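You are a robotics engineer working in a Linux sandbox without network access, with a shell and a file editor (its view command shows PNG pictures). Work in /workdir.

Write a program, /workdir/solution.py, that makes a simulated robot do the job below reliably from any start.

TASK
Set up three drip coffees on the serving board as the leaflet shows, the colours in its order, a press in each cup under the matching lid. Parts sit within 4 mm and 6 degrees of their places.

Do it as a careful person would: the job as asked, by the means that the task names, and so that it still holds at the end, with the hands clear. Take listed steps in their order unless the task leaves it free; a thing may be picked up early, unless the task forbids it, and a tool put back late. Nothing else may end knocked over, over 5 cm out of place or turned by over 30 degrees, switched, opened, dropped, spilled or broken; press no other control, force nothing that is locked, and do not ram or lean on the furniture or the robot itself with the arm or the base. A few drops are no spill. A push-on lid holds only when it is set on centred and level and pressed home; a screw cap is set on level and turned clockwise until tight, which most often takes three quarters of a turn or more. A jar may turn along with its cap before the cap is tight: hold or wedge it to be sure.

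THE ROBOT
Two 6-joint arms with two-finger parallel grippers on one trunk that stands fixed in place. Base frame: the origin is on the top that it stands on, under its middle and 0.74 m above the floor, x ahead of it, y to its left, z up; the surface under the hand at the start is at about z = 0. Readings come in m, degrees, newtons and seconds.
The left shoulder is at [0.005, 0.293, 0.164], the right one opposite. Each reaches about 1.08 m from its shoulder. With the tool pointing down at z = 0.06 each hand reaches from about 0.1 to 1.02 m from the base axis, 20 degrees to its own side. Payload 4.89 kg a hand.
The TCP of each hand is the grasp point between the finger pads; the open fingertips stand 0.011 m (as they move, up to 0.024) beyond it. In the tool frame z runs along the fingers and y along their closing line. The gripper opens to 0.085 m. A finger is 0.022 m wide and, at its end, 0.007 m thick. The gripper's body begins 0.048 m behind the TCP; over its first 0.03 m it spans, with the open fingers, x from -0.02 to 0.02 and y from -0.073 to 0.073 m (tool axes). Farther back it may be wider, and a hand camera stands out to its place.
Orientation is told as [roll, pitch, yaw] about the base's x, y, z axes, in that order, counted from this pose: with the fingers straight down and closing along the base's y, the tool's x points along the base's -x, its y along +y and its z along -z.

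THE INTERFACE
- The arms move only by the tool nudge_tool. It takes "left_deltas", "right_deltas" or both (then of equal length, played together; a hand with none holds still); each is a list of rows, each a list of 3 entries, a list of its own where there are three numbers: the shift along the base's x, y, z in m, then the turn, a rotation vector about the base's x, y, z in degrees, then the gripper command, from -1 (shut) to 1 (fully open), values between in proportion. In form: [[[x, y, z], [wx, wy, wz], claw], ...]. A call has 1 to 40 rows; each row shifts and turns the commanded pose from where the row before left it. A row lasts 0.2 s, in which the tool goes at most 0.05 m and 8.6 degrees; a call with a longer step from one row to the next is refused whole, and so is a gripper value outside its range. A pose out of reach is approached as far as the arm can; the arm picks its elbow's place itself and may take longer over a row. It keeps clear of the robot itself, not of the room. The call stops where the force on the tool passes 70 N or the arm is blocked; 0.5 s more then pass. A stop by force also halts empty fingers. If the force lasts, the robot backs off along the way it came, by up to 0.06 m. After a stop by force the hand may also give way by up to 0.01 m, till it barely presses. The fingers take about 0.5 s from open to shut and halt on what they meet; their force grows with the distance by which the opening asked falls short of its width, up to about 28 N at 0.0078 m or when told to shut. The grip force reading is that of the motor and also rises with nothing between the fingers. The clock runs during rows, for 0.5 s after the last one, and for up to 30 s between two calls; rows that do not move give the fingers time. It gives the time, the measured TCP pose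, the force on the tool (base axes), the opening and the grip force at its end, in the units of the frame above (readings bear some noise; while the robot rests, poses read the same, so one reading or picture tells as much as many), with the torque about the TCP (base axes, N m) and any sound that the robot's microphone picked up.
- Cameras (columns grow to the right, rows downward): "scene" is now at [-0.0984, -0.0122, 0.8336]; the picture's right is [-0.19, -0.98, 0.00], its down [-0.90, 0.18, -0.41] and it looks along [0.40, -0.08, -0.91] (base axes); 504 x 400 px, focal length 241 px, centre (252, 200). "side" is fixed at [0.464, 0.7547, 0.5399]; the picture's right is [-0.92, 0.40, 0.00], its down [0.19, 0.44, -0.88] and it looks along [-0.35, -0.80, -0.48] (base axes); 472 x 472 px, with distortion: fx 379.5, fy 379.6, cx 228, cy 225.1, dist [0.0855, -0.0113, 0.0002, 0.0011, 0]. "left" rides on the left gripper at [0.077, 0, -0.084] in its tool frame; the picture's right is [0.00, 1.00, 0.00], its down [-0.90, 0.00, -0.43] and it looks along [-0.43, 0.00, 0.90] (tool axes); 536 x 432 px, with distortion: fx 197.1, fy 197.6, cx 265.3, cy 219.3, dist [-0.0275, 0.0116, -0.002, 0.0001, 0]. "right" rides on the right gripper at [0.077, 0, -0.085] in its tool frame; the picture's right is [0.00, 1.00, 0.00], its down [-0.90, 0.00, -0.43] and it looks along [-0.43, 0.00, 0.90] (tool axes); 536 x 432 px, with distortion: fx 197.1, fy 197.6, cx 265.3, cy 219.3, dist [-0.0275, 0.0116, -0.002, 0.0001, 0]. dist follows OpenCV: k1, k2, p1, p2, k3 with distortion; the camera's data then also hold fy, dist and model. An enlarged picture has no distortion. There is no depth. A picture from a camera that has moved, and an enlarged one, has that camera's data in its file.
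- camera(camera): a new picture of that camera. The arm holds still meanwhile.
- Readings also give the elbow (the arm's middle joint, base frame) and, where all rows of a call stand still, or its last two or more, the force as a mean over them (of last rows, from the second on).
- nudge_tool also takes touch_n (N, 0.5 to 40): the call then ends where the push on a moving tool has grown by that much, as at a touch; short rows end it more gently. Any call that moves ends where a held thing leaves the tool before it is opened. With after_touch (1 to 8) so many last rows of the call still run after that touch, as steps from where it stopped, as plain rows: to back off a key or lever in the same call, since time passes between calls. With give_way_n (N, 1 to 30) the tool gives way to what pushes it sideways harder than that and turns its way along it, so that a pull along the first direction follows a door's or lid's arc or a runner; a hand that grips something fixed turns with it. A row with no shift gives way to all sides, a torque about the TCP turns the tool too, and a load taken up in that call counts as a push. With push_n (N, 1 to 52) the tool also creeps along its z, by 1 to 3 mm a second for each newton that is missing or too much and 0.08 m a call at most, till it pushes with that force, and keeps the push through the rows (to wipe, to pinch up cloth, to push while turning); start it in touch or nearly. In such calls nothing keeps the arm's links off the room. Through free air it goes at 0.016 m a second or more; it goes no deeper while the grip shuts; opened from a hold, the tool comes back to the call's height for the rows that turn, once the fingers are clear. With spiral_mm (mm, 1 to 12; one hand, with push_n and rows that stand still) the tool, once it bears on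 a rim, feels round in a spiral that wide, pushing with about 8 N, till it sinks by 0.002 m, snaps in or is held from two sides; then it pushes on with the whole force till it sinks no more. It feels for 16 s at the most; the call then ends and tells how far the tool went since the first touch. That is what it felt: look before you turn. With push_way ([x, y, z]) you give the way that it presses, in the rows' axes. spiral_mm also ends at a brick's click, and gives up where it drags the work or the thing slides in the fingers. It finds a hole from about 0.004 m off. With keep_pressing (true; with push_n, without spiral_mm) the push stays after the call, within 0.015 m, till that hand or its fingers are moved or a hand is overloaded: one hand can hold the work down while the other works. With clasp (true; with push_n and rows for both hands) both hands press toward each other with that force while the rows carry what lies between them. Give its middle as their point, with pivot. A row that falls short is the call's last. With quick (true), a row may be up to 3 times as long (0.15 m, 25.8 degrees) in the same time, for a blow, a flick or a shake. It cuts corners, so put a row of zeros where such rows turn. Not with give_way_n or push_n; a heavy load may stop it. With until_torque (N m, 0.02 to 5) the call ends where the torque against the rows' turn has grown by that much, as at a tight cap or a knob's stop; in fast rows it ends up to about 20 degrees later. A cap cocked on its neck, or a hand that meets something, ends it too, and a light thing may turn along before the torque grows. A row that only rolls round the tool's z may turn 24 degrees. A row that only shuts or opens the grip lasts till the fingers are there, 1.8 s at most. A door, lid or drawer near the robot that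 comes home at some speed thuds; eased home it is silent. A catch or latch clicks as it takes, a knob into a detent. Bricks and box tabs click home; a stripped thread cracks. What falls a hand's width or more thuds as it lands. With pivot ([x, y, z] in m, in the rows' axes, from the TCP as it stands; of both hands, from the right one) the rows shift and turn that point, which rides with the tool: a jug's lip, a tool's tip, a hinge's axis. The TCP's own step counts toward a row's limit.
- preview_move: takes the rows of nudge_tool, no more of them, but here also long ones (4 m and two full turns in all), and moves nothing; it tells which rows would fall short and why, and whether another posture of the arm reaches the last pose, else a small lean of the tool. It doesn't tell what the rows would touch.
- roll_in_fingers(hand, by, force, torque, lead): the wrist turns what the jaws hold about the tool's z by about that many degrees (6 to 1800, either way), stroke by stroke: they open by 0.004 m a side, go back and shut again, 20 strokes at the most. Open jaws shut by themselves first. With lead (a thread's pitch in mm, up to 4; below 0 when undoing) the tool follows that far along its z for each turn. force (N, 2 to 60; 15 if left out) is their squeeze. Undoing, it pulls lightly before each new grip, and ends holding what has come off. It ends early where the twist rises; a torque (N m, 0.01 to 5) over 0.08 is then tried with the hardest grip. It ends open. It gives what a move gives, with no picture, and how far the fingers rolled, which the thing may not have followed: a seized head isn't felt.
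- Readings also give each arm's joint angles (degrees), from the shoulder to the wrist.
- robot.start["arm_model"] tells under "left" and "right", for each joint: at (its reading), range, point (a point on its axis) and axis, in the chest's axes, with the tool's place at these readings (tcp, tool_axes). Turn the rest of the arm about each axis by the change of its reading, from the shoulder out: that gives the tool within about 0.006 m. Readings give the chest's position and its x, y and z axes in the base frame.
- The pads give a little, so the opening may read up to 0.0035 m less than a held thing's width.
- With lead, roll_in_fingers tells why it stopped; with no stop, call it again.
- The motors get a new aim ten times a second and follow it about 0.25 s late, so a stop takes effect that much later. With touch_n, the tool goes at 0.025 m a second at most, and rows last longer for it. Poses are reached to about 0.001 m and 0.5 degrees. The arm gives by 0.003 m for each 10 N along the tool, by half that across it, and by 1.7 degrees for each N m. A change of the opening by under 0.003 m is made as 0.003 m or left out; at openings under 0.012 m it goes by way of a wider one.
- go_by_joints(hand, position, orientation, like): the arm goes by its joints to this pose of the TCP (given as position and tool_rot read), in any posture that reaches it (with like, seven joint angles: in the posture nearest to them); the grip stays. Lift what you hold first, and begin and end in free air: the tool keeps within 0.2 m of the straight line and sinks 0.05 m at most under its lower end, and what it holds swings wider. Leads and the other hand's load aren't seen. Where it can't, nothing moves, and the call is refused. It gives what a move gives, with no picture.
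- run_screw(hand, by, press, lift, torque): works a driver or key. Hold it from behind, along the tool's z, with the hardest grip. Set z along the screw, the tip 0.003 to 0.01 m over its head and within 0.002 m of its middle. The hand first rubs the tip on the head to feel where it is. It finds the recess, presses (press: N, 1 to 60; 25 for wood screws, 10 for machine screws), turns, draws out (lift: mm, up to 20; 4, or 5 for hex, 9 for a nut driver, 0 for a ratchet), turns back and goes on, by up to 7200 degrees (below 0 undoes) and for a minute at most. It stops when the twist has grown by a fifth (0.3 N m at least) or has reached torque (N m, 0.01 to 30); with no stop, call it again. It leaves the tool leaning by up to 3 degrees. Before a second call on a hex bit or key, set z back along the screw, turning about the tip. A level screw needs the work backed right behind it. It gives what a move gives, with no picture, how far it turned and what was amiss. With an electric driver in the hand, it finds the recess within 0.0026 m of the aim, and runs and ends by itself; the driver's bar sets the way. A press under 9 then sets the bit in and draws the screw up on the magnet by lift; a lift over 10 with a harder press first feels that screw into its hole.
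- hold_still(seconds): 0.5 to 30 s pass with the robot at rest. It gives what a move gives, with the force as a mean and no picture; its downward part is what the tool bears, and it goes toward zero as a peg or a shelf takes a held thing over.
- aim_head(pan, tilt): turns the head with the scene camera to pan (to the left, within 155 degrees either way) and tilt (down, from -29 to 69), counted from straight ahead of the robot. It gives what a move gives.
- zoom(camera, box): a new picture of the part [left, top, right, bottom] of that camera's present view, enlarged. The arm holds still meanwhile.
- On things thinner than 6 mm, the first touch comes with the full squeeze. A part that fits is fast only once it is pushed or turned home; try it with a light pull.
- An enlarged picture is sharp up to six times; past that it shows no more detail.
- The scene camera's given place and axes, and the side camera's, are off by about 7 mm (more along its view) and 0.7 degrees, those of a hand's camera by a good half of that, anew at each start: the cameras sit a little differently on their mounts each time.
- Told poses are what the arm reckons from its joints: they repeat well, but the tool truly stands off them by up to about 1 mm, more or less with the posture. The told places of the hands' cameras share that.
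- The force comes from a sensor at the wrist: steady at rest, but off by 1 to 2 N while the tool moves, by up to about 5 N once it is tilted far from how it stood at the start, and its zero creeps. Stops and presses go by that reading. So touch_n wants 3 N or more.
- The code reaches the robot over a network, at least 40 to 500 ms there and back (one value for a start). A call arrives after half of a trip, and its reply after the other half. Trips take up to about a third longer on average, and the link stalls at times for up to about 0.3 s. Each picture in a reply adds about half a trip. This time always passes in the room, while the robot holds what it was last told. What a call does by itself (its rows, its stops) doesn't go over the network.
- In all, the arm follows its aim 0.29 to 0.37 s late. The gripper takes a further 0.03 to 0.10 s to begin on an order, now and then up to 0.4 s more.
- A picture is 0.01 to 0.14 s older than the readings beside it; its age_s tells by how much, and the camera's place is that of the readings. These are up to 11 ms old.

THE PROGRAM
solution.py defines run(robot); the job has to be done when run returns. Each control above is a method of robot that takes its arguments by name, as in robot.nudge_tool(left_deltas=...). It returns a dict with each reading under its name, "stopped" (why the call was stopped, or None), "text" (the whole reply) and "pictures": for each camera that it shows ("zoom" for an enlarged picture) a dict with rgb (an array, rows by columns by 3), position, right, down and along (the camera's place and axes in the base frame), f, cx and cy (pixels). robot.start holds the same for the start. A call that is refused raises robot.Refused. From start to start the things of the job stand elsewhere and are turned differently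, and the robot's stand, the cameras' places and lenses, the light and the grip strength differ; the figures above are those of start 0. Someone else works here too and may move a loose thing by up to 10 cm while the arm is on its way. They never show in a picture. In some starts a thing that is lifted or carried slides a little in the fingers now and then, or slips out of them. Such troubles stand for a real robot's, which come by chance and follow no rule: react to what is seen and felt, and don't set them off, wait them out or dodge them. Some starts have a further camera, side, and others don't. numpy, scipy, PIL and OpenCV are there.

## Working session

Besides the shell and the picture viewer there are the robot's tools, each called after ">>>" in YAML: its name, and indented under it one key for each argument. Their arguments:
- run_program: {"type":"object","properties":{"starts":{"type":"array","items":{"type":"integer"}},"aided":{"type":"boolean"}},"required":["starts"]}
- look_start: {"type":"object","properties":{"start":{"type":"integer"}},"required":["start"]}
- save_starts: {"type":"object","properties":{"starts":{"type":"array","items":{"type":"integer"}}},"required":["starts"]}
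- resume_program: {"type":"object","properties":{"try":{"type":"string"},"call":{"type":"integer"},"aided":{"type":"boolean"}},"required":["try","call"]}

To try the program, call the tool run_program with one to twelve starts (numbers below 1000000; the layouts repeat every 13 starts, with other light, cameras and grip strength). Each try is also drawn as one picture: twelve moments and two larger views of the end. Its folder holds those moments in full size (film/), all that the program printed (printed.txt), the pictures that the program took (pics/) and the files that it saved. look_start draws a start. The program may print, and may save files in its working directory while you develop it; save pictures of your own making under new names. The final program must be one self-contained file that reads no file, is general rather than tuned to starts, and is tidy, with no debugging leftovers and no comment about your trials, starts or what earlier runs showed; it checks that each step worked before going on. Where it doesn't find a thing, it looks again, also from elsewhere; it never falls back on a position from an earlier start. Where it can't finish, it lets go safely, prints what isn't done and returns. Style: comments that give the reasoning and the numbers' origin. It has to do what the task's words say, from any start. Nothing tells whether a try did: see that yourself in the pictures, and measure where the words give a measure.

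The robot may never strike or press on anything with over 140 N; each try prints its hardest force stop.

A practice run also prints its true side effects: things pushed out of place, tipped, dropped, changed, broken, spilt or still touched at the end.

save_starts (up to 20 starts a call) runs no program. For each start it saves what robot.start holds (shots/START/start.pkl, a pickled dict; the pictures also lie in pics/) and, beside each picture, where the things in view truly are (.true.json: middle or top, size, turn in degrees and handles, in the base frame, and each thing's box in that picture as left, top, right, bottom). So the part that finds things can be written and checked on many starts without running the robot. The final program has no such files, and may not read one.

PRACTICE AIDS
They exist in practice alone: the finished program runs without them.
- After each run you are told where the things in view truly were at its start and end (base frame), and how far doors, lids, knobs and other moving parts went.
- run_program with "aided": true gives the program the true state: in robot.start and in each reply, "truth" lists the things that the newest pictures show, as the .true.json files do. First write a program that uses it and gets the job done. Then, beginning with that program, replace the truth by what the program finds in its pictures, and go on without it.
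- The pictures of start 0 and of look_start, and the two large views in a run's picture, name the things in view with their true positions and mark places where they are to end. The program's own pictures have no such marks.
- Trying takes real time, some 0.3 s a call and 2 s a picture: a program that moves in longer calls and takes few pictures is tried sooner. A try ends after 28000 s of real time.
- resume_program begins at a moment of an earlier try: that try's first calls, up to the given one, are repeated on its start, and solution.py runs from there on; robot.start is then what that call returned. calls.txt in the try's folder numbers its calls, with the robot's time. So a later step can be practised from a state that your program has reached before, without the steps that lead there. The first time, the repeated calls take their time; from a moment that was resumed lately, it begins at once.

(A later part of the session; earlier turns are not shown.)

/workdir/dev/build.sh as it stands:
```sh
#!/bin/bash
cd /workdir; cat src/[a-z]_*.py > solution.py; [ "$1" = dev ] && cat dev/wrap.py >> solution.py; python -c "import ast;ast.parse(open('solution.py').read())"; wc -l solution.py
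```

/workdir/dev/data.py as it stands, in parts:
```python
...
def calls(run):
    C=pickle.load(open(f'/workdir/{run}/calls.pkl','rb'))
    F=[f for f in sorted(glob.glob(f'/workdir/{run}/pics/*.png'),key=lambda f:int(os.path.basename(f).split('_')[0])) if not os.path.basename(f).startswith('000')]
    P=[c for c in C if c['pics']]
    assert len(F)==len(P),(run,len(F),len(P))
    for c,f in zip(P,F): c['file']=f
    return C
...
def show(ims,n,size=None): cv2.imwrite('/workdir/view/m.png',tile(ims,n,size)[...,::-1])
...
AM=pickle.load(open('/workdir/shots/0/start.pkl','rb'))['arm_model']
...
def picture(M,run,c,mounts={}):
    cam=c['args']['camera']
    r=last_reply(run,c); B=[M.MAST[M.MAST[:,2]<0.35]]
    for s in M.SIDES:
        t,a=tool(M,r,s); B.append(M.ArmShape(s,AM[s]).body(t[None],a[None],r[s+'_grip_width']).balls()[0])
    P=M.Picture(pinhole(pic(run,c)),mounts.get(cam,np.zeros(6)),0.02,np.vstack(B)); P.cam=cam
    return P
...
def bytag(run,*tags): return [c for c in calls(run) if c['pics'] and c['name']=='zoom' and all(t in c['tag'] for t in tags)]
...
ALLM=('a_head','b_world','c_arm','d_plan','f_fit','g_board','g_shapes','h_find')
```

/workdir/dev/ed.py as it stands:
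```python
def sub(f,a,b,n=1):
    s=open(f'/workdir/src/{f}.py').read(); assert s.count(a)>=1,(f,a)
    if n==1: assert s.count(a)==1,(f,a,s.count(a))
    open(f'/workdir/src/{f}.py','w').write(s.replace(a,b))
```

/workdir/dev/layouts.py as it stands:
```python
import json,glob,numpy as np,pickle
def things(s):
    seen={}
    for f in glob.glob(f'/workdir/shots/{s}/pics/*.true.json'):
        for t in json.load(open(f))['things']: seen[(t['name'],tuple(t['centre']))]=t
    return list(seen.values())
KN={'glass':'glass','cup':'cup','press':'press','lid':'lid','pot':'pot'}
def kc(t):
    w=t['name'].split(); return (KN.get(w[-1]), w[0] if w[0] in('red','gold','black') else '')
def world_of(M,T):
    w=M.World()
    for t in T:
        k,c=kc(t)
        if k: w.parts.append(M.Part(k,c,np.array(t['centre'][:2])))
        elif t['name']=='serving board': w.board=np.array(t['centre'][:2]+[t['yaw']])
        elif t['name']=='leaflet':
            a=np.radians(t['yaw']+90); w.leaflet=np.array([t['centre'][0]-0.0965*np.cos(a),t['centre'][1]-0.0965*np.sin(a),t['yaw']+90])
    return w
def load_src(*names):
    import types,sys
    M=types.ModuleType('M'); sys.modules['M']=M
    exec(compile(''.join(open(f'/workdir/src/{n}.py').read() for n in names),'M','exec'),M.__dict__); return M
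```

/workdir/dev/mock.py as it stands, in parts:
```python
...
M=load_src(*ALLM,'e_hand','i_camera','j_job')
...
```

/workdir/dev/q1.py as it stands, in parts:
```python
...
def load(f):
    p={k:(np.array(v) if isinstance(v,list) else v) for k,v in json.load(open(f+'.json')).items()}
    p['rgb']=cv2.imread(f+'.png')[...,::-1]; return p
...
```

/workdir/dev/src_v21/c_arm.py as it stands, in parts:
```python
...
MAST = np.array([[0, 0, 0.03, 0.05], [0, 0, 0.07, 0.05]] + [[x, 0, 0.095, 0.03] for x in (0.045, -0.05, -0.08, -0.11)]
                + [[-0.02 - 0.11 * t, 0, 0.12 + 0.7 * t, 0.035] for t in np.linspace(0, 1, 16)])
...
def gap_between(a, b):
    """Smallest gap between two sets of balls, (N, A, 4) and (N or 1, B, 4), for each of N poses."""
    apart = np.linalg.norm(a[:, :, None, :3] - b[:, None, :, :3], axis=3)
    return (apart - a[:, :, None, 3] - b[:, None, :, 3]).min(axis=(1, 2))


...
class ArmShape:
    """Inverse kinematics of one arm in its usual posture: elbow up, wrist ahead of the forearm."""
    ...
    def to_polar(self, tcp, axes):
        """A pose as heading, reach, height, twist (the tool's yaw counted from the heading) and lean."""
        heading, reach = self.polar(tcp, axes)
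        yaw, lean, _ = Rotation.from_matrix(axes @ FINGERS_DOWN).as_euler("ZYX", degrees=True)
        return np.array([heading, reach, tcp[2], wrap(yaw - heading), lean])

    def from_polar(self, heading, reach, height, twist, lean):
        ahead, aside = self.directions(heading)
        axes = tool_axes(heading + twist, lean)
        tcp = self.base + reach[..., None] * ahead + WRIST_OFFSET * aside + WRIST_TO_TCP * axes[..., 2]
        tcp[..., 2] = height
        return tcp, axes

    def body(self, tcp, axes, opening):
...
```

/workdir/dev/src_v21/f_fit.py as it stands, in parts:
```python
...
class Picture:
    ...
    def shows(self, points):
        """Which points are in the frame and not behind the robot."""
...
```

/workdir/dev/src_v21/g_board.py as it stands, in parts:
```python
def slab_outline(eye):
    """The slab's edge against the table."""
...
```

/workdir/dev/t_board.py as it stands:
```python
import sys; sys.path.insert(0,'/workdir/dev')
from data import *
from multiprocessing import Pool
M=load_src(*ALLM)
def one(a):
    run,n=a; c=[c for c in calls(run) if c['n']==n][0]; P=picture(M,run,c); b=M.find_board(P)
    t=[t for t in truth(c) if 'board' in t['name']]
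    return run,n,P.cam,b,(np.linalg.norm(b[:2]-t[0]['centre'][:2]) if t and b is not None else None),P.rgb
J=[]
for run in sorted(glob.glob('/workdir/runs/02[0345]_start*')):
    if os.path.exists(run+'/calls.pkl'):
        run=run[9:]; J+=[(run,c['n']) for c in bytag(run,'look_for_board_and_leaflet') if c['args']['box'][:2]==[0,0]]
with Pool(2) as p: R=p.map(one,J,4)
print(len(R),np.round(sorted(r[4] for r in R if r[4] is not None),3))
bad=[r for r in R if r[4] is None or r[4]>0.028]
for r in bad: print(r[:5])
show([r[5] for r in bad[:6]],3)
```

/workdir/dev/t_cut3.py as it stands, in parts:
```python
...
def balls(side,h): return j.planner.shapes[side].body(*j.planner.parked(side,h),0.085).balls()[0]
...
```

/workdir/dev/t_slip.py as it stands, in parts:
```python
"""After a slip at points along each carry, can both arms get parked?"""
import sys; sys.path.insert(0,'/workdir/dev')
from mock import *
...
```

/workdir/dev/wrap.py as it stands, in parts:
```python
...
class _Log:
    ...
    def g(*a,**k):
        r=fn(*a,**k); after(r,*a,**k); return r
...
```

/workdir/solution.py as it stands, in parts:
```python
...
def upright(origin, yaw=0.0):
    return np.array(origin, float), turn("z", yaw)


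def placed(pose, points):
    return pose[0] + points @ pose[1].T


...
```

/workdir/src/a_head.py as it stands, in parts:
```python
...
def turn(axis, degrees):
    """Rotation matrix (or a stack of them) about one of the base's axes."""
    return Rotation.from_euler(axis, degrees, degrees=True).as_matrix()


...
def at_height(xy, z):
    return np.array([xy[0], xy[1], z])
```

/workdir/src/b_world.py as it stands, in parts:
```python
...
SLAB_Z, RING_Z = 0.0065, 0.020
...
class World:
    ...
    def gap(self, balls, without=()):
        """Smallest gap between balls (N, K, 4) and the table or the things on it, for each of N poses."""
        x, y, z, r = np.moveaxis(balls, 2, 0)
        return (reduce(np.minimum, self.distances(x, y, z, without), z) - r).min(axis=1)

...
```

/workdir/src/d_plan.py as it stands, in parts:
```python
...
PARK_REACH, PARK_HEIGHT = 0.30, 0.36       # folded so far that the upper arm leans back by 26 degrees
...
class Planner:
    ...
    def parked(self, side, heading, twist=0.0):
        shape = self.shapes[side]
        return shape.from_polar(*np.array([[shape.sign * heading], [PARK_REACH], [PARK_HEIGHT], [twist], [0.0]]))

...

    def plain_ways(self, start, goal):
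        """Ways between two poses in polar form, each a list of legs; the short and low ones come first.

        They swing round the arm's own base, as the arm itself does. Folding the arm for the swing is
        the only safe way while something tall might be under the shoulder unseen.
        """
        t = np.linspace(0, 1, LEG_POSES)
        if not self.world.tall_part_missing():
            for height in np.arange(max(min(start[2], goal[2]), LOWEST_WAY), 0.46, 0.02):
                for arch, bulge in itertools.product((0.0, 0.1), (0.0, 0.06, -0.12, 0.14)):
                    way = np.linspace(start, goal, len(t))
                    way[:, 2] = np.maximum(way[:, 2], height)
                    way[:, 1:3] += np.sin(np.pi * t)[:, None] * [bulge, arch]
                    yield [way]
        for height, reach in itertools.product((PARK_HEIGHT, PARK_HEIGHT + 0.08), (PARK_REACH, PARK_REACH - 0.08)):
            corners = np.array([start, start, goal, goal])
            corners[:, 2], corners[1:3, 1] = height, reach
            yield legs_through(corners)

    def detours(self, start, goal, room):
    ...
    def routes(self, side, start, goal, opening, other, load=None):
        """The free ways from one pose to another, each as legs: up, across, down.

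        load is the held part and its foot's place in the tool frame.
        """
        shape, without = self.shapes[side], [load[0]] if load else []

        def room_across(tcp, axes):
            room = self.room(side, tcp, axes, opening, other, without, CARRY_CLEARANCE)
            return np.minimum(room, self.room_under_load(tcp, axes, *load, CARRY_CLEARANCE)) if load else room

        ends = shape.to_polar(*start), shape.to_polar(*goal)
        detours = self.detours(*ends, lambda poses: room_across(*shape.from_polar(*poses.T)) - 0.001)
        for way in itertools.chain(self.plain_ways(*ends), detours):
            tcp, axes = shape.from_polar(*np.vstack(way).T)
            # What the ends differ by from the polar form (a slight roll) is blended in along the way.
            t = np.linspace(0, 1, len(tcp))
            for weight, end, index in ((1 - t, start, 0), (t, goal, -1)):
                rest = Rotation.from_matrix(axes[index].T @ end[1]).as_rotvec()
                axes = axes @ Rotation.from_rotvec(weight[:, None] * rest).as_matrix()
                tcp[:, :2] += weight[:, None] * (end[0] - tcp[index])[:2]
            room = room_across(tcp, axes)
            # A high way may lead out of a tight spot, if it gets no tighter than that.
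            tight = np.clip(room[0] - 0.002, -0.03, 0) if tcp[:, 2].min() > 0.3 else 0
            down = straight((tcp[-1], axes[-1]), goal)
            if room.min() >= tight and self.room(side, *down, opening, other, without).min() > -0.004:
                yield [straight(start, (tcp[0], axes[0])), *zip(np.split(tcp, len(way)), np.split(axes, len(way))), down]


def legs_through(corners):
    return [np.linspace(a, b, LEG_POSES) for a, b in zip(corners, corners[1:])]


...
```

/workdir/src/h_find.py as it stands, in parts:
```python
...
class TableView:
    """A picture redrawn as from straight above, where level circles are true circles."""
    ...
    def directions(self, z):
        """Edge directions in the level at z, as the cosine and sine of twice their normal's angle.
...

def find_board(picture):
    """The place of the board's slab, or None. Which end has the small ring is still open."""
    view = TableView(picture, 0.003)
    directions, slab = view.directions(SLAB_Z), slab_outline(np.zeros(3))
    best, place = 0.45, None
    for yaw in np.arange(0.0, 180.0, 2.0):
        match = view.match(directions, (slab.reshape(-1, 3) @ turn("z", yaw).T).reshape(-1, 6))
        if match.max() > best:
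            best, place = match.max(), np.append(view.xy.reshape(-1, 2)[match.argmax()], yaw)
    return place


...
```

```bash
cd /workdir && export OMP_NUM_THREADS=1 OPENBLAS_NUM_THREADS=1 && python - <<'E'
import sys; sys.path.insert(0,'/workdir/dev')
from ed import sub
sub('d_plan','def plain_ways(self, start, goal):','def plain_ways(self, start, goal, outward):')
sub('d_plan','''        the only safe way while something tall might be under the shoulder unseen.
''','''        the only safe way while something tall might be under the shoulder unseen. From far across the
        table it has to swing outward a little as it folds, to get past the mast.
''')
sub('d_plan','''        for height, reach in itertools.product((PARK_HEIGHT, PARK_HEIGHT + 0.08), (PARK_REACH, PARK_REACH - 0.08)):
            corners = np.array([start, start, goal, goal])
            corners[:, 2], corners[1:3, 1] = height, reach
            yield legs_through(corners)
''','''        for lead in (0.0, 25.0, 45.0) if outward * start[0] < -45 else (0.0,):
            for height, reach in itertools.product((PARK_HEIGHT, PARK_HEIGHT + 0.08), (PARK_REACH, PARK_REACH - 0.08)):
                corners = np.array([start, start, goal, goal])
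                corners[:, 2], corners[1:3, 1] = height, reach
                corners[1, 0] += outward * lead
                yield legs_through(corners)
''')
sub('d_plan','self.plain_ways(*ends)','self.plain_ways(*ends, shape.sign)')
sub('h_find','''        match = view.match(directions, (slab.reshape(-1, 3) @ turn("z", yaw).T).reshape(-1, 6))
        if match.max() > best:
            best, place = match.max(), np.append(view.xy.reshape(-1, 2)[match.argmax()], yaw)
''','''        turned = (slab.reshape(-1, 3) @ turn("z", yaw).T).reshape(-1, 6)
        match = view.match(directions, turned)
        xy = view.xy.reshape(-1, 2)[match.argmax()]
        # An arm's link has two long straight edges too.
        if match.max() > best and picture.shows(turned[:, :3] + at_height(xy, 0)).mean() > 0.6:
            best, place = match.max(), np.append(xy, yaw)
''')
E
python dev/t_board.py | tail -4; python dev/t_slip.py "[0,1,2,3,8,9,11]"
```

```text
 0.013 0.013 0.013 0.013 0.014 0.014 0.014 0.014 0.015 0.015 0.016 0.016
 0.016 0.016 0.016 0.016 0.016 0.016 0.016 0.017 0.017 0.017 0.017 0.017
 0.616]
('runs/025_start5', 192, 'scene', array([0.097, 0.687, 0.   ]), np.float64(0.6156013320323481))
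(0, 52, [('black cup', 'left', [0.32, -0.15, 0.23], [-54.16, 0.75, 0.23, -5.84, 36.0])])
(1, 56, [('glass', 'left', [0.23, -0.14, 0.18], [-57.77, 0.7, 0.18, 7.77, 36.0])])
(2, 56, [('glass', 'right', [0.1, 0.26, 0.14], [75.25, 0.67, 0.14, -5.25, 0.0]), ('glass', 'right', [0.22, 0.2, 0.18], [63.54, 0.63, 0.18, -0.04, 0.0])])
(3, 56, [('black cup', 'right', [0.46, 0.28, 0.12], [50.29, 0.79, 0.12, -0.29, 0.0])])
(8, 56, [('glass', 'right', [0.15, 0.32, 0.14], [61.44, 0.67, 0.14, -101.44, 36.0])])
(9, 52, [('glass', 'right', [0.06, 0.23, 0.14], [78.53, 0.64, 0.14, -8.53, 0.0])])
(11, 52, [('glass', 'right', [0.18, 0.37, 0.14], [61.04, 0.77, 0.14, -81.04, 36.0]), ('glass', 'right', [0.15, 0.22, 0.18], [58.38, 0.67, 0.18, -59.13, 36.0])])
```

```bash
cd /workdir && export OMP_NUM_THREADS=1 OPENBLAS_NUM_THREADS=1 && cat > dev/t_fold.py <<'E'
import sys; sys.path.insert(0,'/workdir/dev')
from mock import *
for seed,side,pol in ((0,'left',[-54.16,0.75,0.23,-5.84,36.]),(2,'right',[63.54,0.63,0.18,0,0]),(3,'right',[50.29,0.79,0.12,0,0]),(11,'right',[61.04,0.77,0.14,-81,36])):
    w=world_of(M,things(seed)); w.parts.remove([p for p in w.parts if p.kind=='glass'][0])
    pl=M.Planner(w,{s:M.ArmShape(s,AM[s]) for s in M.SIDES}); sh=pl.shapes[side]; o='left' if side=='right' else 'right'
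    other=pl.shapes[o].body(*pl.parked(o,120.),0.085).balls(); g=pl.parked(side,120.); goal=sh.to_polar(g[0][0],g[1][0])
    for way in list(pl.plain_ways(np.array(pol),goal,sh.sign))[::2]:
        W=np.vstack(way); b=sh.body(*sh.from_polar(*W.T),0.046)
        G=dict(R=b.reached-.5,O=M.gap_between(b.hand,b.root)-.027,M=M.gap_between(b.balls(),M.MAST[None])-.004,X=M.gap_between(b.balls(),other)-.028,G=w.gap(b.grip)-.018,B=w.gap(b.bulk)-.004)
        print(seed,W[41,:3].round(2),{k:(round(float(v.min()),3),int(np.argmax(v<0)),int((v<0).sum())) for k,v in G.items() if v.min()<0})
E
python dev/t_fold.py
```

```text
0 [-54.16   0.3    0.36] {'R': (-0.5, 0, 1), 'X': (-0.01, 0, 6)}
0 [-54.16   0.3    0.44] {'R': (-0.5, 0, 6)}
0 [-29.16   0.3    0.36] {'R': (-0.5, 0, 1), 'X': (-0.01, 0, 2)}
0 [-29.16   0.3    0.44] {'R': (-0.5, 0, 6)}
0 [-9.16  0.3   0.36] {'R': (-0.5, 0, 1), 'X': (-0.01, 0, 1)}
0 [-9.16  0.3   0.44] {'R': (-0.5, 0, 6)}
2 [63.54  0.3   0.36] {'X': (-0.05, 0, 11)}
2 [63.54  0.3   0.44] {'X': (-0.066, 0, 12)}
2 [38.54  0.3   0.36] {'X': (-0.05, 0, 6)}
2 [38.54  0.3   0.44] {'X': (-0.066, 0, 8)}
2 [18.54  0.3   0.36] {'X': (-0.05, 0, 4)}
2 [18.54  0.3   0.44] {'X': (-0.066, 0, 6)}
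3 [50.29  0.3   0.36] {'R': (-0.5, 0, 2)}
3 [50.29  0.3   0.44] {'R': (-0.5, 0, 7)}
3 [25.29  0.3   0.36] {'R': (-0.5, 0, 2)}
3 [25.29  0.3   0.44] {'R': (-0.5, 0, 7)}
3 [5.29 0.3  0.36] {'R': (-0.5, 0, 2)}
3 [5.29 0.3  0.44] {'R': (-0.5, 0, 7)}
11 [61.04  0.3   0.36] {'M': (-0.032, 32, 11), 'X': (-0.11, 0, 20)}
11 [61.04  0.3   0.44] {'R': (-0.5, 0, 3), 'M': (-0.015, 34, 8), 'X': (-0.124, 0, 23)}
11 [36.04  0.3   0.36] {'X': (-0.11, 0, 19)}
11 [36.04  0.3   0.44] {'R': (-0.5, 0, 3), 'X': (-0.111, 0, 21)}
11 [16.04  0.3   0.36] {'X': (-0.11, 0, 13)}
11 [16.04  0.3   0.44] {'R': (-0.5, 0, 3), 'X': (-0.114, 0, 14)}
```

```bash
cd /workdir && export OMP_NUM_THREADS=1 OPENBLAS_NUM_THREADS=1 && python - <<'E'
import sys; sys.path.insert(0,'/workdir/dev')
from ed import sub
sub('d_plan','''        the only safe way while something tall might be under the shoulder unseen. From far across the
        table it has to swing outward a little as it folds, to get past the mast.
''','''        the only safe way while something tall might be under the shoulder unseen. From far across the
        table the arm has to start low, under the other one, and swing outward past the mast as it folds.
''')
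sub('d_plan','''        for lead in (0.0, 25.0, 45.0) if outward * start[0] < -45 else (0.0,):
            for height, reach in itertools.product((PARK_HEIGHT, PARK_HEIGHT + 0.08), (PARK_REACH, PARK_REACH - 0.08)):
                corners = np.array([start, start, goal, goal])
                corners[:, 2], corners[1:3, 1] = height, reach
                corners[1, 0] += outward * lead
                yield legs_through(corners)
''','''        leads = (0.0, 30.0) if outward * start[0] < -45 else (0.0,)
        for lead, first_rise in itertools.product(leads, (1.0, 0.24, 0.16)):
            for height, reach in itertools.product((PARK_HEIGHT, PARK_HEIGHT + 0.08), (PARK_REACH, PARK_REACH - 0.08)):
                corners = np.array([start, start, goal, goal])
                corners[:, 2], corners[1:3, 1] = height, reach
                corners[0, 2] = min(height, max(first_rise, start[2]))
                corners[1, 0] += outward * lead
                yield legs_through(corners)
''')
sub('j_job','''        board = find_board(picture)
        if board is not None and (self.world.board is None or np.linalg.norm(board[:2] - self.world.board[:2]) > 0.03):
            self.world.board, self.board_measured = board, False
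''','''        board = None if self.board_measured else find_board(picture)
        if board is not None and (self.world.board is None or np.linalg.norm(board[:2] - self.world.board[:2]) > 0.03):
            self.world.board = board
''')
E
python dev/t_slip.py "[0,1,2,3,8,9,11]"; cat > dev/t_bscore.py <<'E'
import sys; sys.path.insert(0,'/workdir/dev')
from data import *
from multiprocessing import Pool
M=load_src(*ALLM)
def one(a):
    run,n=a; c=[c for c in calls(run) if c['n']==n][0]; P=picture(M,run,c)
    view=M.TableView(P,0.003); D,slab=view.directions(M.SLAB_Z),M.slab_outline(np.zeros(3))
    T=[t for k in calls(run)[max(n-3,0):n+8] for t in k['reply'].get('truth',[]) if 'board' in t['name']]
    if not T: return None
    near=np.linalg.norm(view.xy-T[0]['centre'][:2],axis=2)<0.06
    m=np.max([view.match(D,(slab.reshape(-1,3)@M.turn('z',y).T).reshape(-1,6)) for y in np.arange(0,180,2.)],0)
    return P.cam,m[near].max() if near.any() else 0,m[np.linalg.norm(view.xy-T[0]['centre'][:2],axis=2)>0.15].max(),c['tag'][0]
J=[]
for run in sorted(glob.glob('/workdir/runs/02[05]_start*')+glob.glob('/workdir/runs/01[79]_start*')):
    if os.path.exists(run+'/calls.pkl'):
        run=run[9:]
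        try: J+=[(run,c['n']) for c in bytag(run,'look_for_board_and_leaflet') if c['args']['box'][:2]==[0,0]][:6]
        except AssertionError: pass
with Pool(2) as p: R=[r for r in p.map(one,J,4) if r]
print(len(R),'true',np.round(sorted(r[1] for r in R),2),'\nfalse',np.round(sorted(r[2] for r in R),2))
E
python dev/t_bscore.py
```

```text
(0, 52, [])
(1, 56, [])
(2, 56, [('glass', 'right', [0.1, 0.26, 0.14], [75.25, 0.67, 0.14, -5.25, 0.0]), ('glass', 'right', [0.22, 0.2, 0.18], [63.54, 0.63, 0.18, -0.04, 0.0])])
(3, 56, [])
(8, 56, [])
(9, 52, [])
(11, 52, [])
62 true [0.33 0.54 0.57 0.58 0.58 0.58 0.59 0.61 0.62 0.63 0.63 0.65 0.67 0.69
 0.74 0.8  0.83 0.83 0.86 0.87 0.87 0.92 0.93 0.93 0.93 0.93 0.93 0.93
 0.93 0.94 0.94 0.94 0.94 0.94 0.94 0.94 0.94 0.94 0.94 0.94 0.94 0.94
 0.94 0.94 0.94 0.94 0.94 0.94 0.95 0.95 0.95 0.95 0.95 0.95 0.95 0.95
 0.95 0.95 0.95 0.95 0.95 0.96] 
false [0.45 0.48 0.49 0.49 0.49 0.5  0.5  0.5  0.5  0.5  0.5  0.5  0.5  0.5
 0.5  0.5  0.5  0.5  0.51 0.51 0.51 0.51 0.51 0.51 0.51 0.51 0.51 0.51
 0.51 0.51 0.51 0.51 0.51 0.51 0.51 0.51 0.51 0.51 0.52 0.52 0.52 0.52
 0.52 0.52 0.52 0.52 0.52 0.52 0.52 0.52 0.52 0.52 0.52 0.53 0.53 0.53
 0.53 0.53 0.53 0.53 0.54 0.65]
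```

```bash
cd /workdir && export OMP_NUM_THREADS=1 OPENBLAS_NUM_THREADS=1 && python - <<'E'
s=open('dev/t_bscore.py').read()
s=s.replace("""    m=np.max([view.match(D,(slab.reshape(-1,3)@M.turn('z',y).T).reshape(-1,6)) for y in np.arange(0,180,2.)],0)
    return P.cam,m[near].max() if near.any() else 0,m[np.linalg.norm(view.xy-T[0]['centre'][:2],axis=2)>0.15].max(),c['tag'][0]""",
"""    H=np.array([[view.match(D,(h.reshape(-1,3)@M.turn('z',y).T).reshape(-1,6)) for h in (slab[slab[:,1]<0],slab[slab[:,1]>=0])] for y in np.arange(0,180,2.)])
    m=H.min(1).max(0); old=H.mean(1).max(0); far=np.linalg.norm(view.xy-T[0]['centre'][:2],axis=2)>0.15
    return P.cam,m[near].max() if near.any() else 0,m[far].max(),old[near].max(),run,n,P.rgb,view.xy[far][m[far].argmax()]""")
s+="""
low=sorted(R,key=lambda r:r[3])[:16]
for r in low: print(r[0],np.round(r[1:4],2),r[4:6],r[7].round(2))
show([low[k][6] for k in (1,3,6,9,12,14)],3)
"""
open('dev/t_bscore.py','w').write(s)
E
python dev/t_bscore.py
```

```text
62 true [0.27 0.29 0.33 0.35 0.35 0.37 0.39 0.39 0.39 0.41 0.42 0.42 0.43 0.44
 0.53 0.68 0.72 0.72 0.78 0.79 0.79 0.92 0.92 0.92 0.92 0.93 0.93 0.93
 0.93 0.93 0.93 0.93 0.94 0.94 0.94 0.94 0.94 0.94 0.94 0.94 0.94 0.94
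 0.94 0.94 0.94 0.94 0.94 0.94 0.94 0.94 0.94 0.94 0.94 0.94 0.94 0.95
 0.95 0.95 0.95 0.95 0.95 0.95] 
false [0.34 0.36 0.36 0.37 0.37 0.37 0.37 0.37 0.37 0.38 0.38 0.38 0.38 0.38
 0.38 0.38 0.38 0.38 0.38 0.38 0.39 0.39 0.39 0.39 0.39 0.39 0.39 0.39
 0.4  0.4  0.4  0.4  0.4  0.4  0.4  0.41 0.41 0.41 0.41 0.41 0.41 0.42
 0.42 0.42 0.42 0.42 0.42 0.42 0.43 0.43 0.43 0.43 0.43 0.43 0.43 0.43
 0.43 0.44 0.44 0.45 0.45 0.62]
scene [0.27 0.62 0.33] ('runs/025_start5', 192) [0.11 0.29]
scene [0.35 0.37 0.54] ('runs/019_start0', 294) [ 0.6  -0.25]
scene [0.37 0.41 0.57] ('runs/019_start4', 380) [-0.03 -0.51]
scene [0.33 0.34 0.58] ('runs/017_start3', 405) [0.41 0.64]
scene [0.29 0.42 0.58] ('runs/020_start22', 187) [-0.03 -0.51]
scene [0.39 0.38 0.58] ('runs/020_start17', 242) [-0.02 -0.51]
scene [0.39 0.38 0.59] ('runs/019_start4', 344) [ 0.04 -0.01]
scene [0.43 0.41 0.61] ('runs/019_start4', 306) [-0.03 -0.51]
scene [0.39 0.38 0.62] ('runs/020_start14', 237) [-0.03 -0.51]
scene [0.35 0.37 0.63] ('runs/017_start6', 259) [ 0.04 -0.02]
scene [0.42 0.4  0.63] ('runs/020_start14', 289) [-0.03 -0.5 ]
scene [0.41 0.41 0.65] ('runs/019_start1', 441) [-0.03 -0.52]
scene [0.42 0.42 0.67] ('runs/019_start1', 362) [-0.03 -0.53]
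scene [0.44 0.4  0.69] ('runs/019_start1', 398) [-0.03 -0.53]
scene [0.53 0.36 0.74] ('runs/017_start3', 159) [ 0.03 -0.02]
scene [0.68 0.42 0.8 ] ('runs/017_start11', 147) [-0.03 -0.5 ]
```

View /workdir/view/m.png

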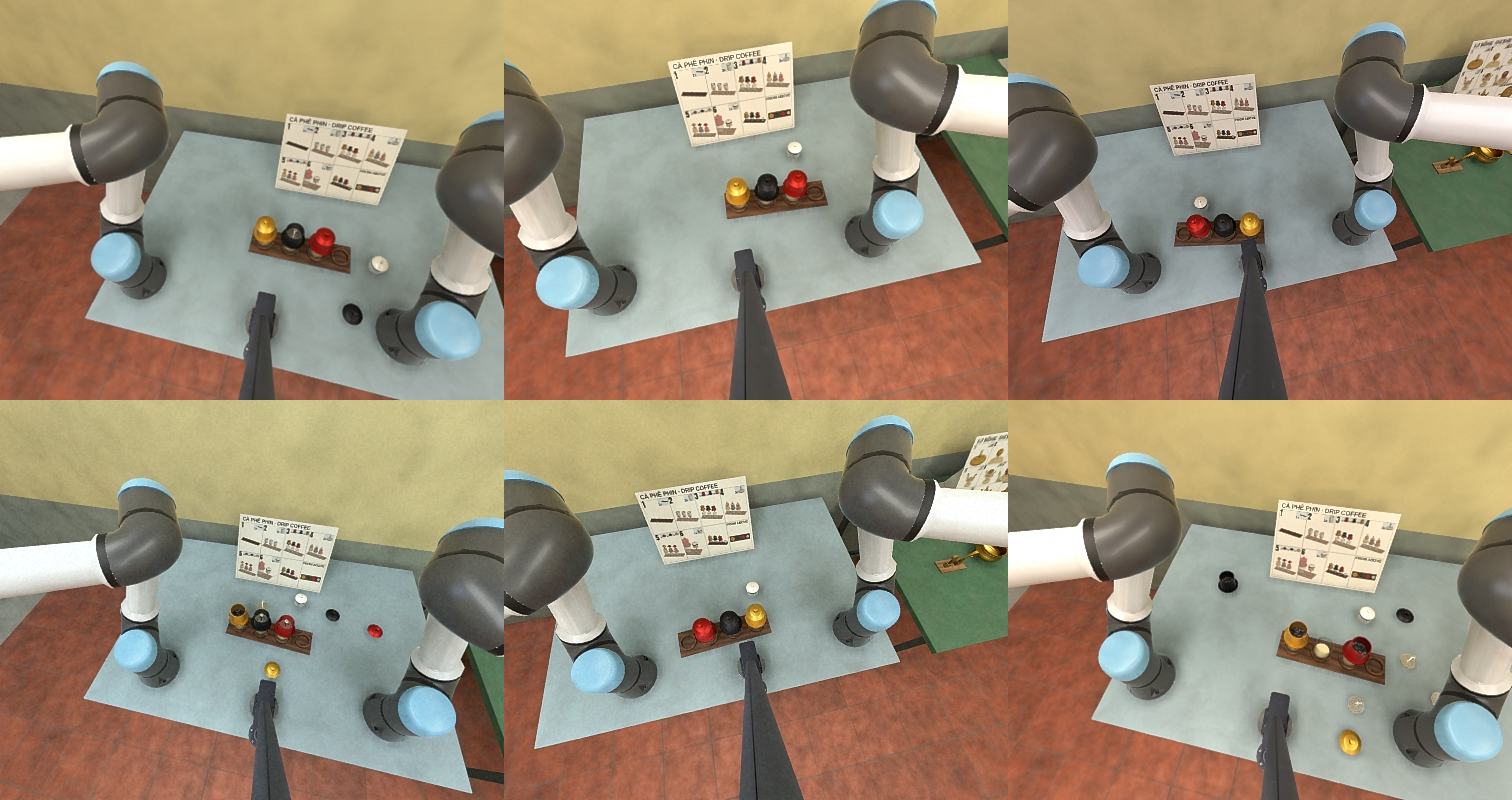

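```bash
cd /workdir && export OMP_NUM_THREADS=1 OPENBLAS_NUM_THREADS=1 && python - <<'E'
import sys; sys.path.insert(0,'/workdir/dev')
from ed import sub
sub('h_find','''def find_board(picture):
    """The place of the board's slab, or None. Which end has the small ring is still open."""
    view = TableView(picture, 0.003)
    directions, slab = view.directions(SLAB_Z), slab_outline(np.zeros(3))
    best, place = 0.45, None
''','''def find_board(picture, world):
    """The place of the board's slab, or None. Which end has the small ring is still open.

    Bare, it matches by 0.8 or more, and the table's edge by 0.5. Stacks hide so much of it that it is
    then sought only as far as someone may have moved it.
    """
    view = TableView(picture, 0.003)
    directions, slab = view.directions(SLAB_Z), slab_outline(np.zeros(3))
    best, place, sought = 0.6, None, True
    if any(part.ring is not None for part in world.parts):
        best, sought = 0.45, np.linalg.norm(view.xy - world.board[:2], axis=2) < 0.14
''')
sub('h_find','match = view.match(directions, turned)\n','match = view.match(directions, turned) * sought\n')
sub('j_job','find_board(picture)','find_board(picture, self.world)')
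s=open('dev/t_board.py').read().replace('M.find_board(P)','M.find_board(P,M.World())'); open('dev/t_board.py','w').write(s)
E
sed -i 's/02\[0345\]/02[345]/' dev/t_board.py; python dev/t_board.py | tail -5; sed -i 's/print(.board.,M.find_board(P)); //' dev/t_cut3.py; python dev/mock.py "range(13)" | cut -c1-150
```

```text
 0.01  0.011 0.011 0.011 0.011 0.011 0.011 0.011 0.011 0.011 0.011 0.011
 0.011 0.011 0.011 0.012 0.012 0.012 0.012 0.012 0.012 0.012 0.012 0.013
 0.013 0.013 0.013 0.013 0.013 0.013 0.013 0.014 0.014 0.014 0.015 0.015
 0.016 0.016 0.016 0.016 0.016 0.016 0.016 0.017 0.017 0.017 0.017 0.017]
('runs/025_start5', 192, 'scene', None, None)
0 ok moves 13 rows 1138 t 21 leans [0, 0, 0, 0, 0, 36, 0, 0, 12, 0, 12, 0, 24] []
1 ok moves 14 rows 1112 t 25 leans [0, 0, 36, 0, 0, 0, 0, 0, 36, 0, 0, 0, 0, 0] []
2 ok moves 14 rows 1192 t 20 leans [0, 0, 12, 0, 0, 12, 0, 0, 36, 0, 0, 0, 0, 24] []
3 ok moves 14 rows 1283 t 23 leans [0, 0, 12, 0, 0, 0, 0, 12, 36, 0, 0, 0, 0, 12] []
4 ok moves 13 rows 1039 t 49 leans [0, 0, 12, 0, 0, 0, 0, 0, 0, 0, 12, 36, 12] []
5 ok moves 14 rows 1184 t 20 leans [0, 0, 12, 0, 0, 0, 0, 0, 36, 0, 0, 0, 0, 0] []
6 ok moves 13 rows 994 t 19 leans [0, 0, 24, 0, 0, 12, 0, 0, 12, 0, 0, 0, 24] []
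7 ok moves 13 rows 1126 t 17 leans [0, 0, 0, 0, 0, 0, 0, 0, 12, 0, 0, 24, 0] []
8 ok moves 14 rows 1193 t 23 leans [0, 0, 36, 0, 0, 12, 0, 12, 36, 0, 0, 0, 24, 0] []
9 ok moves 13 rows 1164 t 18 leans [0, 0, 24, 0, 0, 12, 0, 0, 12, 0, 0, 0, 24] []
10 ok moves 13 rows 1103 t 22 leans [0, 12, 24, 0, 0, 0, 0, 0, 0, 0, 0, 36, 0] []
11 ok moves 13 rows 1139 t 21 leans [0, 36, 36, 0, 0, 0, 0, 0, 0, 0, 0, 12, 24] []
12 ok moves 14 rows 1111 t 17 leans [0, 0, 0, 0, 0, 0, 0, 0, 24, 0, 0, 0, 0, 0] []
```

```bash
cd /workdir && export OMP_NUM_THREADS=1 OPENBLAS_NUM_THREADS=1 && cat > dev/t_board1.py <<'E'
import sys; sys.path.insert(0,'/workdir/dev')
from data import *
from layouts import things
M=load_src(*ALLM); out=[]
for run in sorted(glob.glob('/workdir/runs/02[012]_start*')+glob.glob('/workdir/runs/01[79]_start*')):
    run=run[9:]
    try: c=bytag(run,'look_for_board_and_leaflet')[0]
    except Exception: continue
    s=int(run.split('start')[1])%13; P=picture(M,run,c); b=M.find_board(P,M.World()); t=[t for t in things(s) if 'board' in t['name']][0]
    out.append((s,None if b is None else int(np.linalg.norm(b[:2]-t['centre'][:2])*1000),None if b is None else round(float(P.shows(M.placed(M.upright(M.at_height(b,0),b[2]),M.slab_outline(np.zeros(3))[:,:3])).mean()),2)))
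print(sorted(out,key=lambda r:r[0]))
E
python dev/t_board1.py; python - <<'E'
import sys; sys.path.insert(0,'/workdir/dev')
from ed import sub
sub('a_head','''     again just before the grasp, measured in the fingers, lowered by touch and looked at once more.
''','''     again just before the grasp, measured in the fingers, lowered by touch and looked at once more.
  4. After any setback, such as a part that slips, the table is surveyed anew. A part that has fallen
     on its side is stood up before the job goes on.
''')
E
dev/build.sh; awk 'length>120{print FILENAME": "FNR": "length}' src/*.py; python - <<'E'
import ast,re,collections
s=open('/workdir/solution.py').read(); t=ast.parse(s)
names=[n.name for n in ast.walk(t) if isinstance(n,(ast.FunctionDef,ast.ClassDef))]+[x.id for n in t.body if isinstance(n,ast.Assign) for g in n.targets for x in ast.walk(g) if isinstance(x,ast.Name)]+[a.asname or a.name for n in t.body if isinstance(n,(ast.Import,ast.ImportFrom)) for a in n.names]
print([n for n in names if len(re.findall(r'\b'+n+r'\b',s))<2])
print([l for l in s.split('\n') if re.search(r'\b(run \d|trial|start \d|debug|TODO|earlier|tried|seen in)\b',l,re.I)])
print([i for i,l in enumerate(s.split('\n')) if l!=l.rstrip()], [ (m.start(),len(m.group())) for m in re.finditer(r'\n{4,}',s)])
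L=s.split('\n')
print([ (i,l) for i,l in enumerate(L) if (l.startswith(('def ','class ','@data','# ----')) and not L[i-1].startswith(('#','@')) and not (L[i-1]=='' and L[i-2]==''))])
E
```

```text
[(0, 14, 1.0), (0, 8, 1.0), (1, 14, 1.0), (1, 14, 1.0), (1, 2, 1.0), (1, 4, 1.0), (2, 8, 1.0), (2, 16, 1.0), (2, 11, 1.0), (3, 7, 1.0), (3, 13, 1.0), (3, 4, 1.0), (4, 8, 0.96), (4, 13, 0.97), (4, 5, 0.94), (5, 11, 1.0), (5, 5, 1.0), (6, 12, 1.0), (6, 24, 1.0), (7, 17, 1.0), (7, 2, 1.0), (8, 1, 1.0), (8, 9, 1.0), (8, 9, 1.0), (9, 4, 1.0), (9, 12, 1.0), (10, 10, 1.0), (10, 5, 1.0), (11, 7, 1.0), (11, 3, 1.0), (12, 11, 1.0), (12, 7, 1.0)]
1847 solution.py
src/b_world.py: 49: 122
src/d_plan.py: 58: 122
src/d_plan.py: 120: 125
src/d_plan.py: 185: 125
src/d_plan.py: 228: 121
src/d_plan.py: 257: 121
src/f_fit.py: 176: 122
src/f_fit.py: 179: 121
src/f_fit.py: 180: 122
src/g_shapes.py: 28: 121
src/h_find.py: 201: 121
src/j_job.py: 177: 126
src/j_job.py: 178: 122
src/j_job.py: 242: 126
src/j_job.py: 301: 121
[]
['            raise Setback(f"not to be seen in its place: {\', \'.join(self.world.missing())}")']
[] [(39755, 4)]
[(53, '@dataclass(frozen=True)'), (1318, 'class Camera:')]
```

```bash
cd /workdir && awk 'length>120{print FILENAME":"FNR":"$0}' src/*.py; sed -n 46,55p solution.py; sed -n 1310,1320p solution.py; tail -c 120 src/e_hand.py | cat -A | tail -5; head -3 src/f_fit.py | cat -A; grep -n -B2 -A3 '^# ---' solution.py | grep -v '^--' | awk -F'[-:]' '{print}' | cut -c1-60 | sed -n 1,80p
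```

```text
src/b_world.py:49:    return FallenKind(0.083, ((0.07, 0.083),), width, axis_z - 0.012, 0.082, width + 0.016, 0.0, 0.0, hold, axis_z, droop)
src/d_plan.py:58:    shadow = np.max([out + (radius + 0.004 - out) * over_seat / (camera[..., 2] - foot[2] - z) for z in (0, top)], axis=0)
src/d_plan.py:120:            room = [self.room_under_load(back + t * (over[left] - back), axes[left], part, foot, 0.008) for t in (0, 0.5, 1)]
src/d_plan.py:185:        for centre, radius in [(shape.base[:2], 0.28) for shape in self.shapes.values()] + [((0, 0), 0.17), (part.xy, 0.06)]:
src/d_plan.py:228:        choices.sort(key=lambda corners: np.linalg.norm(np.diff(corners, axis=0) * [0.01, 1, 1, 0.002, 0], axis=1).sum())
src/d_plan.py:257:                yield [straight(start, (tcp[0], axes[0])), *zip(np.split(tcp, len(way)), np.split(axes, len(way))), down]
src/f_fit.py:176:        ticks = [np.linspace(-w, w, 2 * int(np.ceil(s / step - 0.01)) + 1) if w else [0.0] for w, s in zip(window, swing)]
src/f_fit.py:179:        blunt = ndimage.grey_dilation(edges.strength, structure=-0.5 * (np.arange(-40, 41)[None] / 2 / slack) ** 2 * 0.5)
src/f_fit.py:180:        columns = np.clip(np.rint(2 * changes @ rates.T).astype(int) + len(edges.offsets) // 2, 0, len(edges.offsets) - 1)
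src/g_shapes.py:28:        spots = points[:, None] + np.maximum(nearest + np.arange(-reach, reach, 0.001), 0.001)[..., None] * rays[:, None]
src/h_find.py:201:                inks.append("white" if blue > 0.6 else "black" if red < 0.42 else "red" if green < 0.6 * red else "gold")
src/j_job.py:177:                tcp = middle + (height + more_height + over_stacks) / axes[2, 2] * axes[:, 2] - 0.042 * axes[:, 0] * [1, 1, 0]
src/j_job.py:178:                fits = self.planner.room(hand.side, tcp[None], axes[None], hand.opening, self.arm_balls(self.other(hand)))
src/j_job.py:242:        slid = max((fit_outline(picture, shape.outline, (foot - share * depth * UP, axes), (0.012, 0.0025, 0.008, 0, 0.15, 0))
src/j_job.py:301:        neighbours = sorted((np.linalg.norm(part.xy - other.xy), index) for index, other in enumerate(self.world.loose())
def at_height(xy, z):
    return np.array([xy[0], xy[1], z])


# ---------------------------------------------------------------------------------------------
# The parts, the board and the leaflet
# ---------------------------------------------------------------------------------------------

@dataclass(frozen=True)
class Kind:
            if inks[3] == "white" and sorted(inks[:3]) == sorted(COLOURS):
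                return inks[:3]
    return None


# ---------------------------------------------------------------------------------------------
# Taking pictures
# ---------------------------------------------------------------------------------------------

class Camera:
    """One of the robot's cameras. It takes enlarged pictures only, as those have no distortion."""
$
    def set_opening(self, opening):$
        self.opening = opening$
        self.send([self.row()])$
$
$
$
# ---------------------------------------------------------------------------------------------$
48-
49-
50:# -------------------------------------------------------
51-# The parts, the board and the leaflet
52:# -------------------------------------------------------
53-
54-@dataclass(frozen=True)
55-class Kind:
209-
210-
211:# ------------------------------------------------------
212-# The robot's shape, for telling how much room a pose le
213:# ------------------------------------------------------
214-
215-# Link lengths and sideways offsets, from robot.start["a
216-SHOULDER_Z, UPPER_ARM, FOREARM = 0.164, 0.425, 0.392
341-
342-
343:# ------------------------------------------------------
344-# Planning: which hand, how turned, and along which way
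345:# ------------------------------------------------------
346-
347-# Gaps that the ball model has to show. The first three 
348-KEEP_FROM_OWN_ARM, KEEP_FROM_OTHER_ARM, KEEP_FROM_MAST, 
610-
611-
612:# ------------------------------------------------------
613-# Moving a hand
614:# ------------------------------------------------------
615-
616-ROW_SHIFT, ROW_TURN, MOST_ROWS = 0.042, 8.0, 40     # a 
617-TOUCH_N = 4.0                                       # th
762-
763-
764:# ------------------------------------------------------
765-# Fitting a known shape's outline to the edges in a pict
766:# ------------------------------------------------------
767-
768-EDGE_CONTRAST = 0.02      # a step of this size in tone 
769-
1109-
1110-
1111:# -----------------------------------------------------
1112-# Finding things without a guess of where they are
1113:# -----------------------------------------------------
1114-
1115-TABLE_AREA = ((-0.08, 0.68), (-0.78, 0.78))     # its e
1116-
1313-
1314-
1315:# -----------------------------------------------------
1316-# Taking pictures
1317:# -----------------------------------------------------
1318-
1319-class Camera:
1320-    """One of the robot's cameras. It takes enlarged pi
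1353-
1354-
1355:# -----------------------------------------------------
1356-# Keeping track of the table
1357:# -----------------------------------------------------
1358-
1359-# Right outlines have a support of 0.4 (glass) to 0.9 i
1360-GOOD_SUPPORT = 0.35
1600-
1601-
1602:# -----------------------------------------------------
1603-# The job
1604:# -----------------------------------------------------
1605-
1606-MOST_SETBACKS, MOST_MOVES, SEATING_TRIES = 10, 45, 3
1607-ABOVE_RIM = 0.008       # free moves end this far above
```

```bash
cd /workdir && python - <<'E'
import sys; sys.path.insert(0,'/workdir/dev')
from data import *
for f in sorted(glob.glob('/workdir/runs/*/calls.pkl')):
    C=pickle.load(open(f,'rb'))
    for i,c in enumerate(C):
        if 'left the tool' in (c['reply'].get('stopped') or '') and isinstance(c['tag'],tuple):
            s=[k for k in c['args'] if 'deltas' in k][0][:-7]; g=[k for k in C[:i] if k['tag'][:2]==('set_opening','take')]
            if g: g=g[-1]; print(f.split('/')[3],c['n'],c['tag'][1:4],'w',g['reply'][s+'_grip_width'],'after',round(c['reply']['time_s']-g['reply']['time_s'],1),'from',np.round(g['reply'][s+'_position'],2),'at',np.round(c['reply'][s+'_position'],2))
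E
```

```text
016_start1 234 ('get_clear', 'run', 'run') w 0.0115 after 12.5 from [ 0.39 -0.28  0.05] at [ 0.39 -0.28  0.13]
017_start11 142 ('go', 'take', 'carry_out') w 0.0588 after 2.0 from [0.42 0.1  0.06] at [0.42 0.1  0.09]
017_start6 254 ('try_travel', 'travel', 'put') w 0.0115 after 8.3 from [ 0.28 -0.36  0.05] at [0.41 0.15 0.21]
019_start1 127 ('go', 'take', 'carry_out') w 0.0595 after 2.1 from [0.42 0.37 0.05] at [0.42 0.37 0.09]
019_start4 405 ('try_travel', 'travel', 'get_clear') w 0.0505 after 18.4 from [0.28 0.16 0.05] at [0.28 0.16 0.16]
020_start14 132 ('go', 'take', 'carry_out') w 0.0595 after 1.7 from [0.42 0.37 0.06] at [0.42 0.37 0.09]
020_start14 230 ('try_travel', 'travel', 'put') w 0.0115 after 4.3 from [ 0.39 -0.28  0.05] at [ 0.35 -0.23  0.21]
020_start14 281 ('try_travel', 'travel', 'put') w 0.0115 after 4.8 from [ 0.17 -0.34  0.06] at [ 0.17 -0.34  0.15]
020_start17 70 ('go', 'take', 'carry_out') w 0.0584 after 2.4 from [0.46 0.38 0.07] at [0.46 0.38 0.1 ]
020_start17 237 ('go', 'take', 'carry_out') w 0.012 after 1.6 from [ 0.45 -0.07  0.05] at [ 0.45 -0.07  0.08]
020_start22 182 ('try_travel', 'travel', 'put') w 0.0116 after 4.9 from [0.43 0.07 0.05] at [ 0.4  -0.    0.17]
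021_start20 121 ('try_travel', 'travel', 'put') w 0.058 after 4.3 from [ 0.48 -0.    0.06] at [ 0.4  -0.01  0.25]
022_start1304 139 ('try_travel', 'travel', 'put') w 0.0576 after 4.3 from [0.43 0.2  0.06] at [0.41 0.15 0.16]
```

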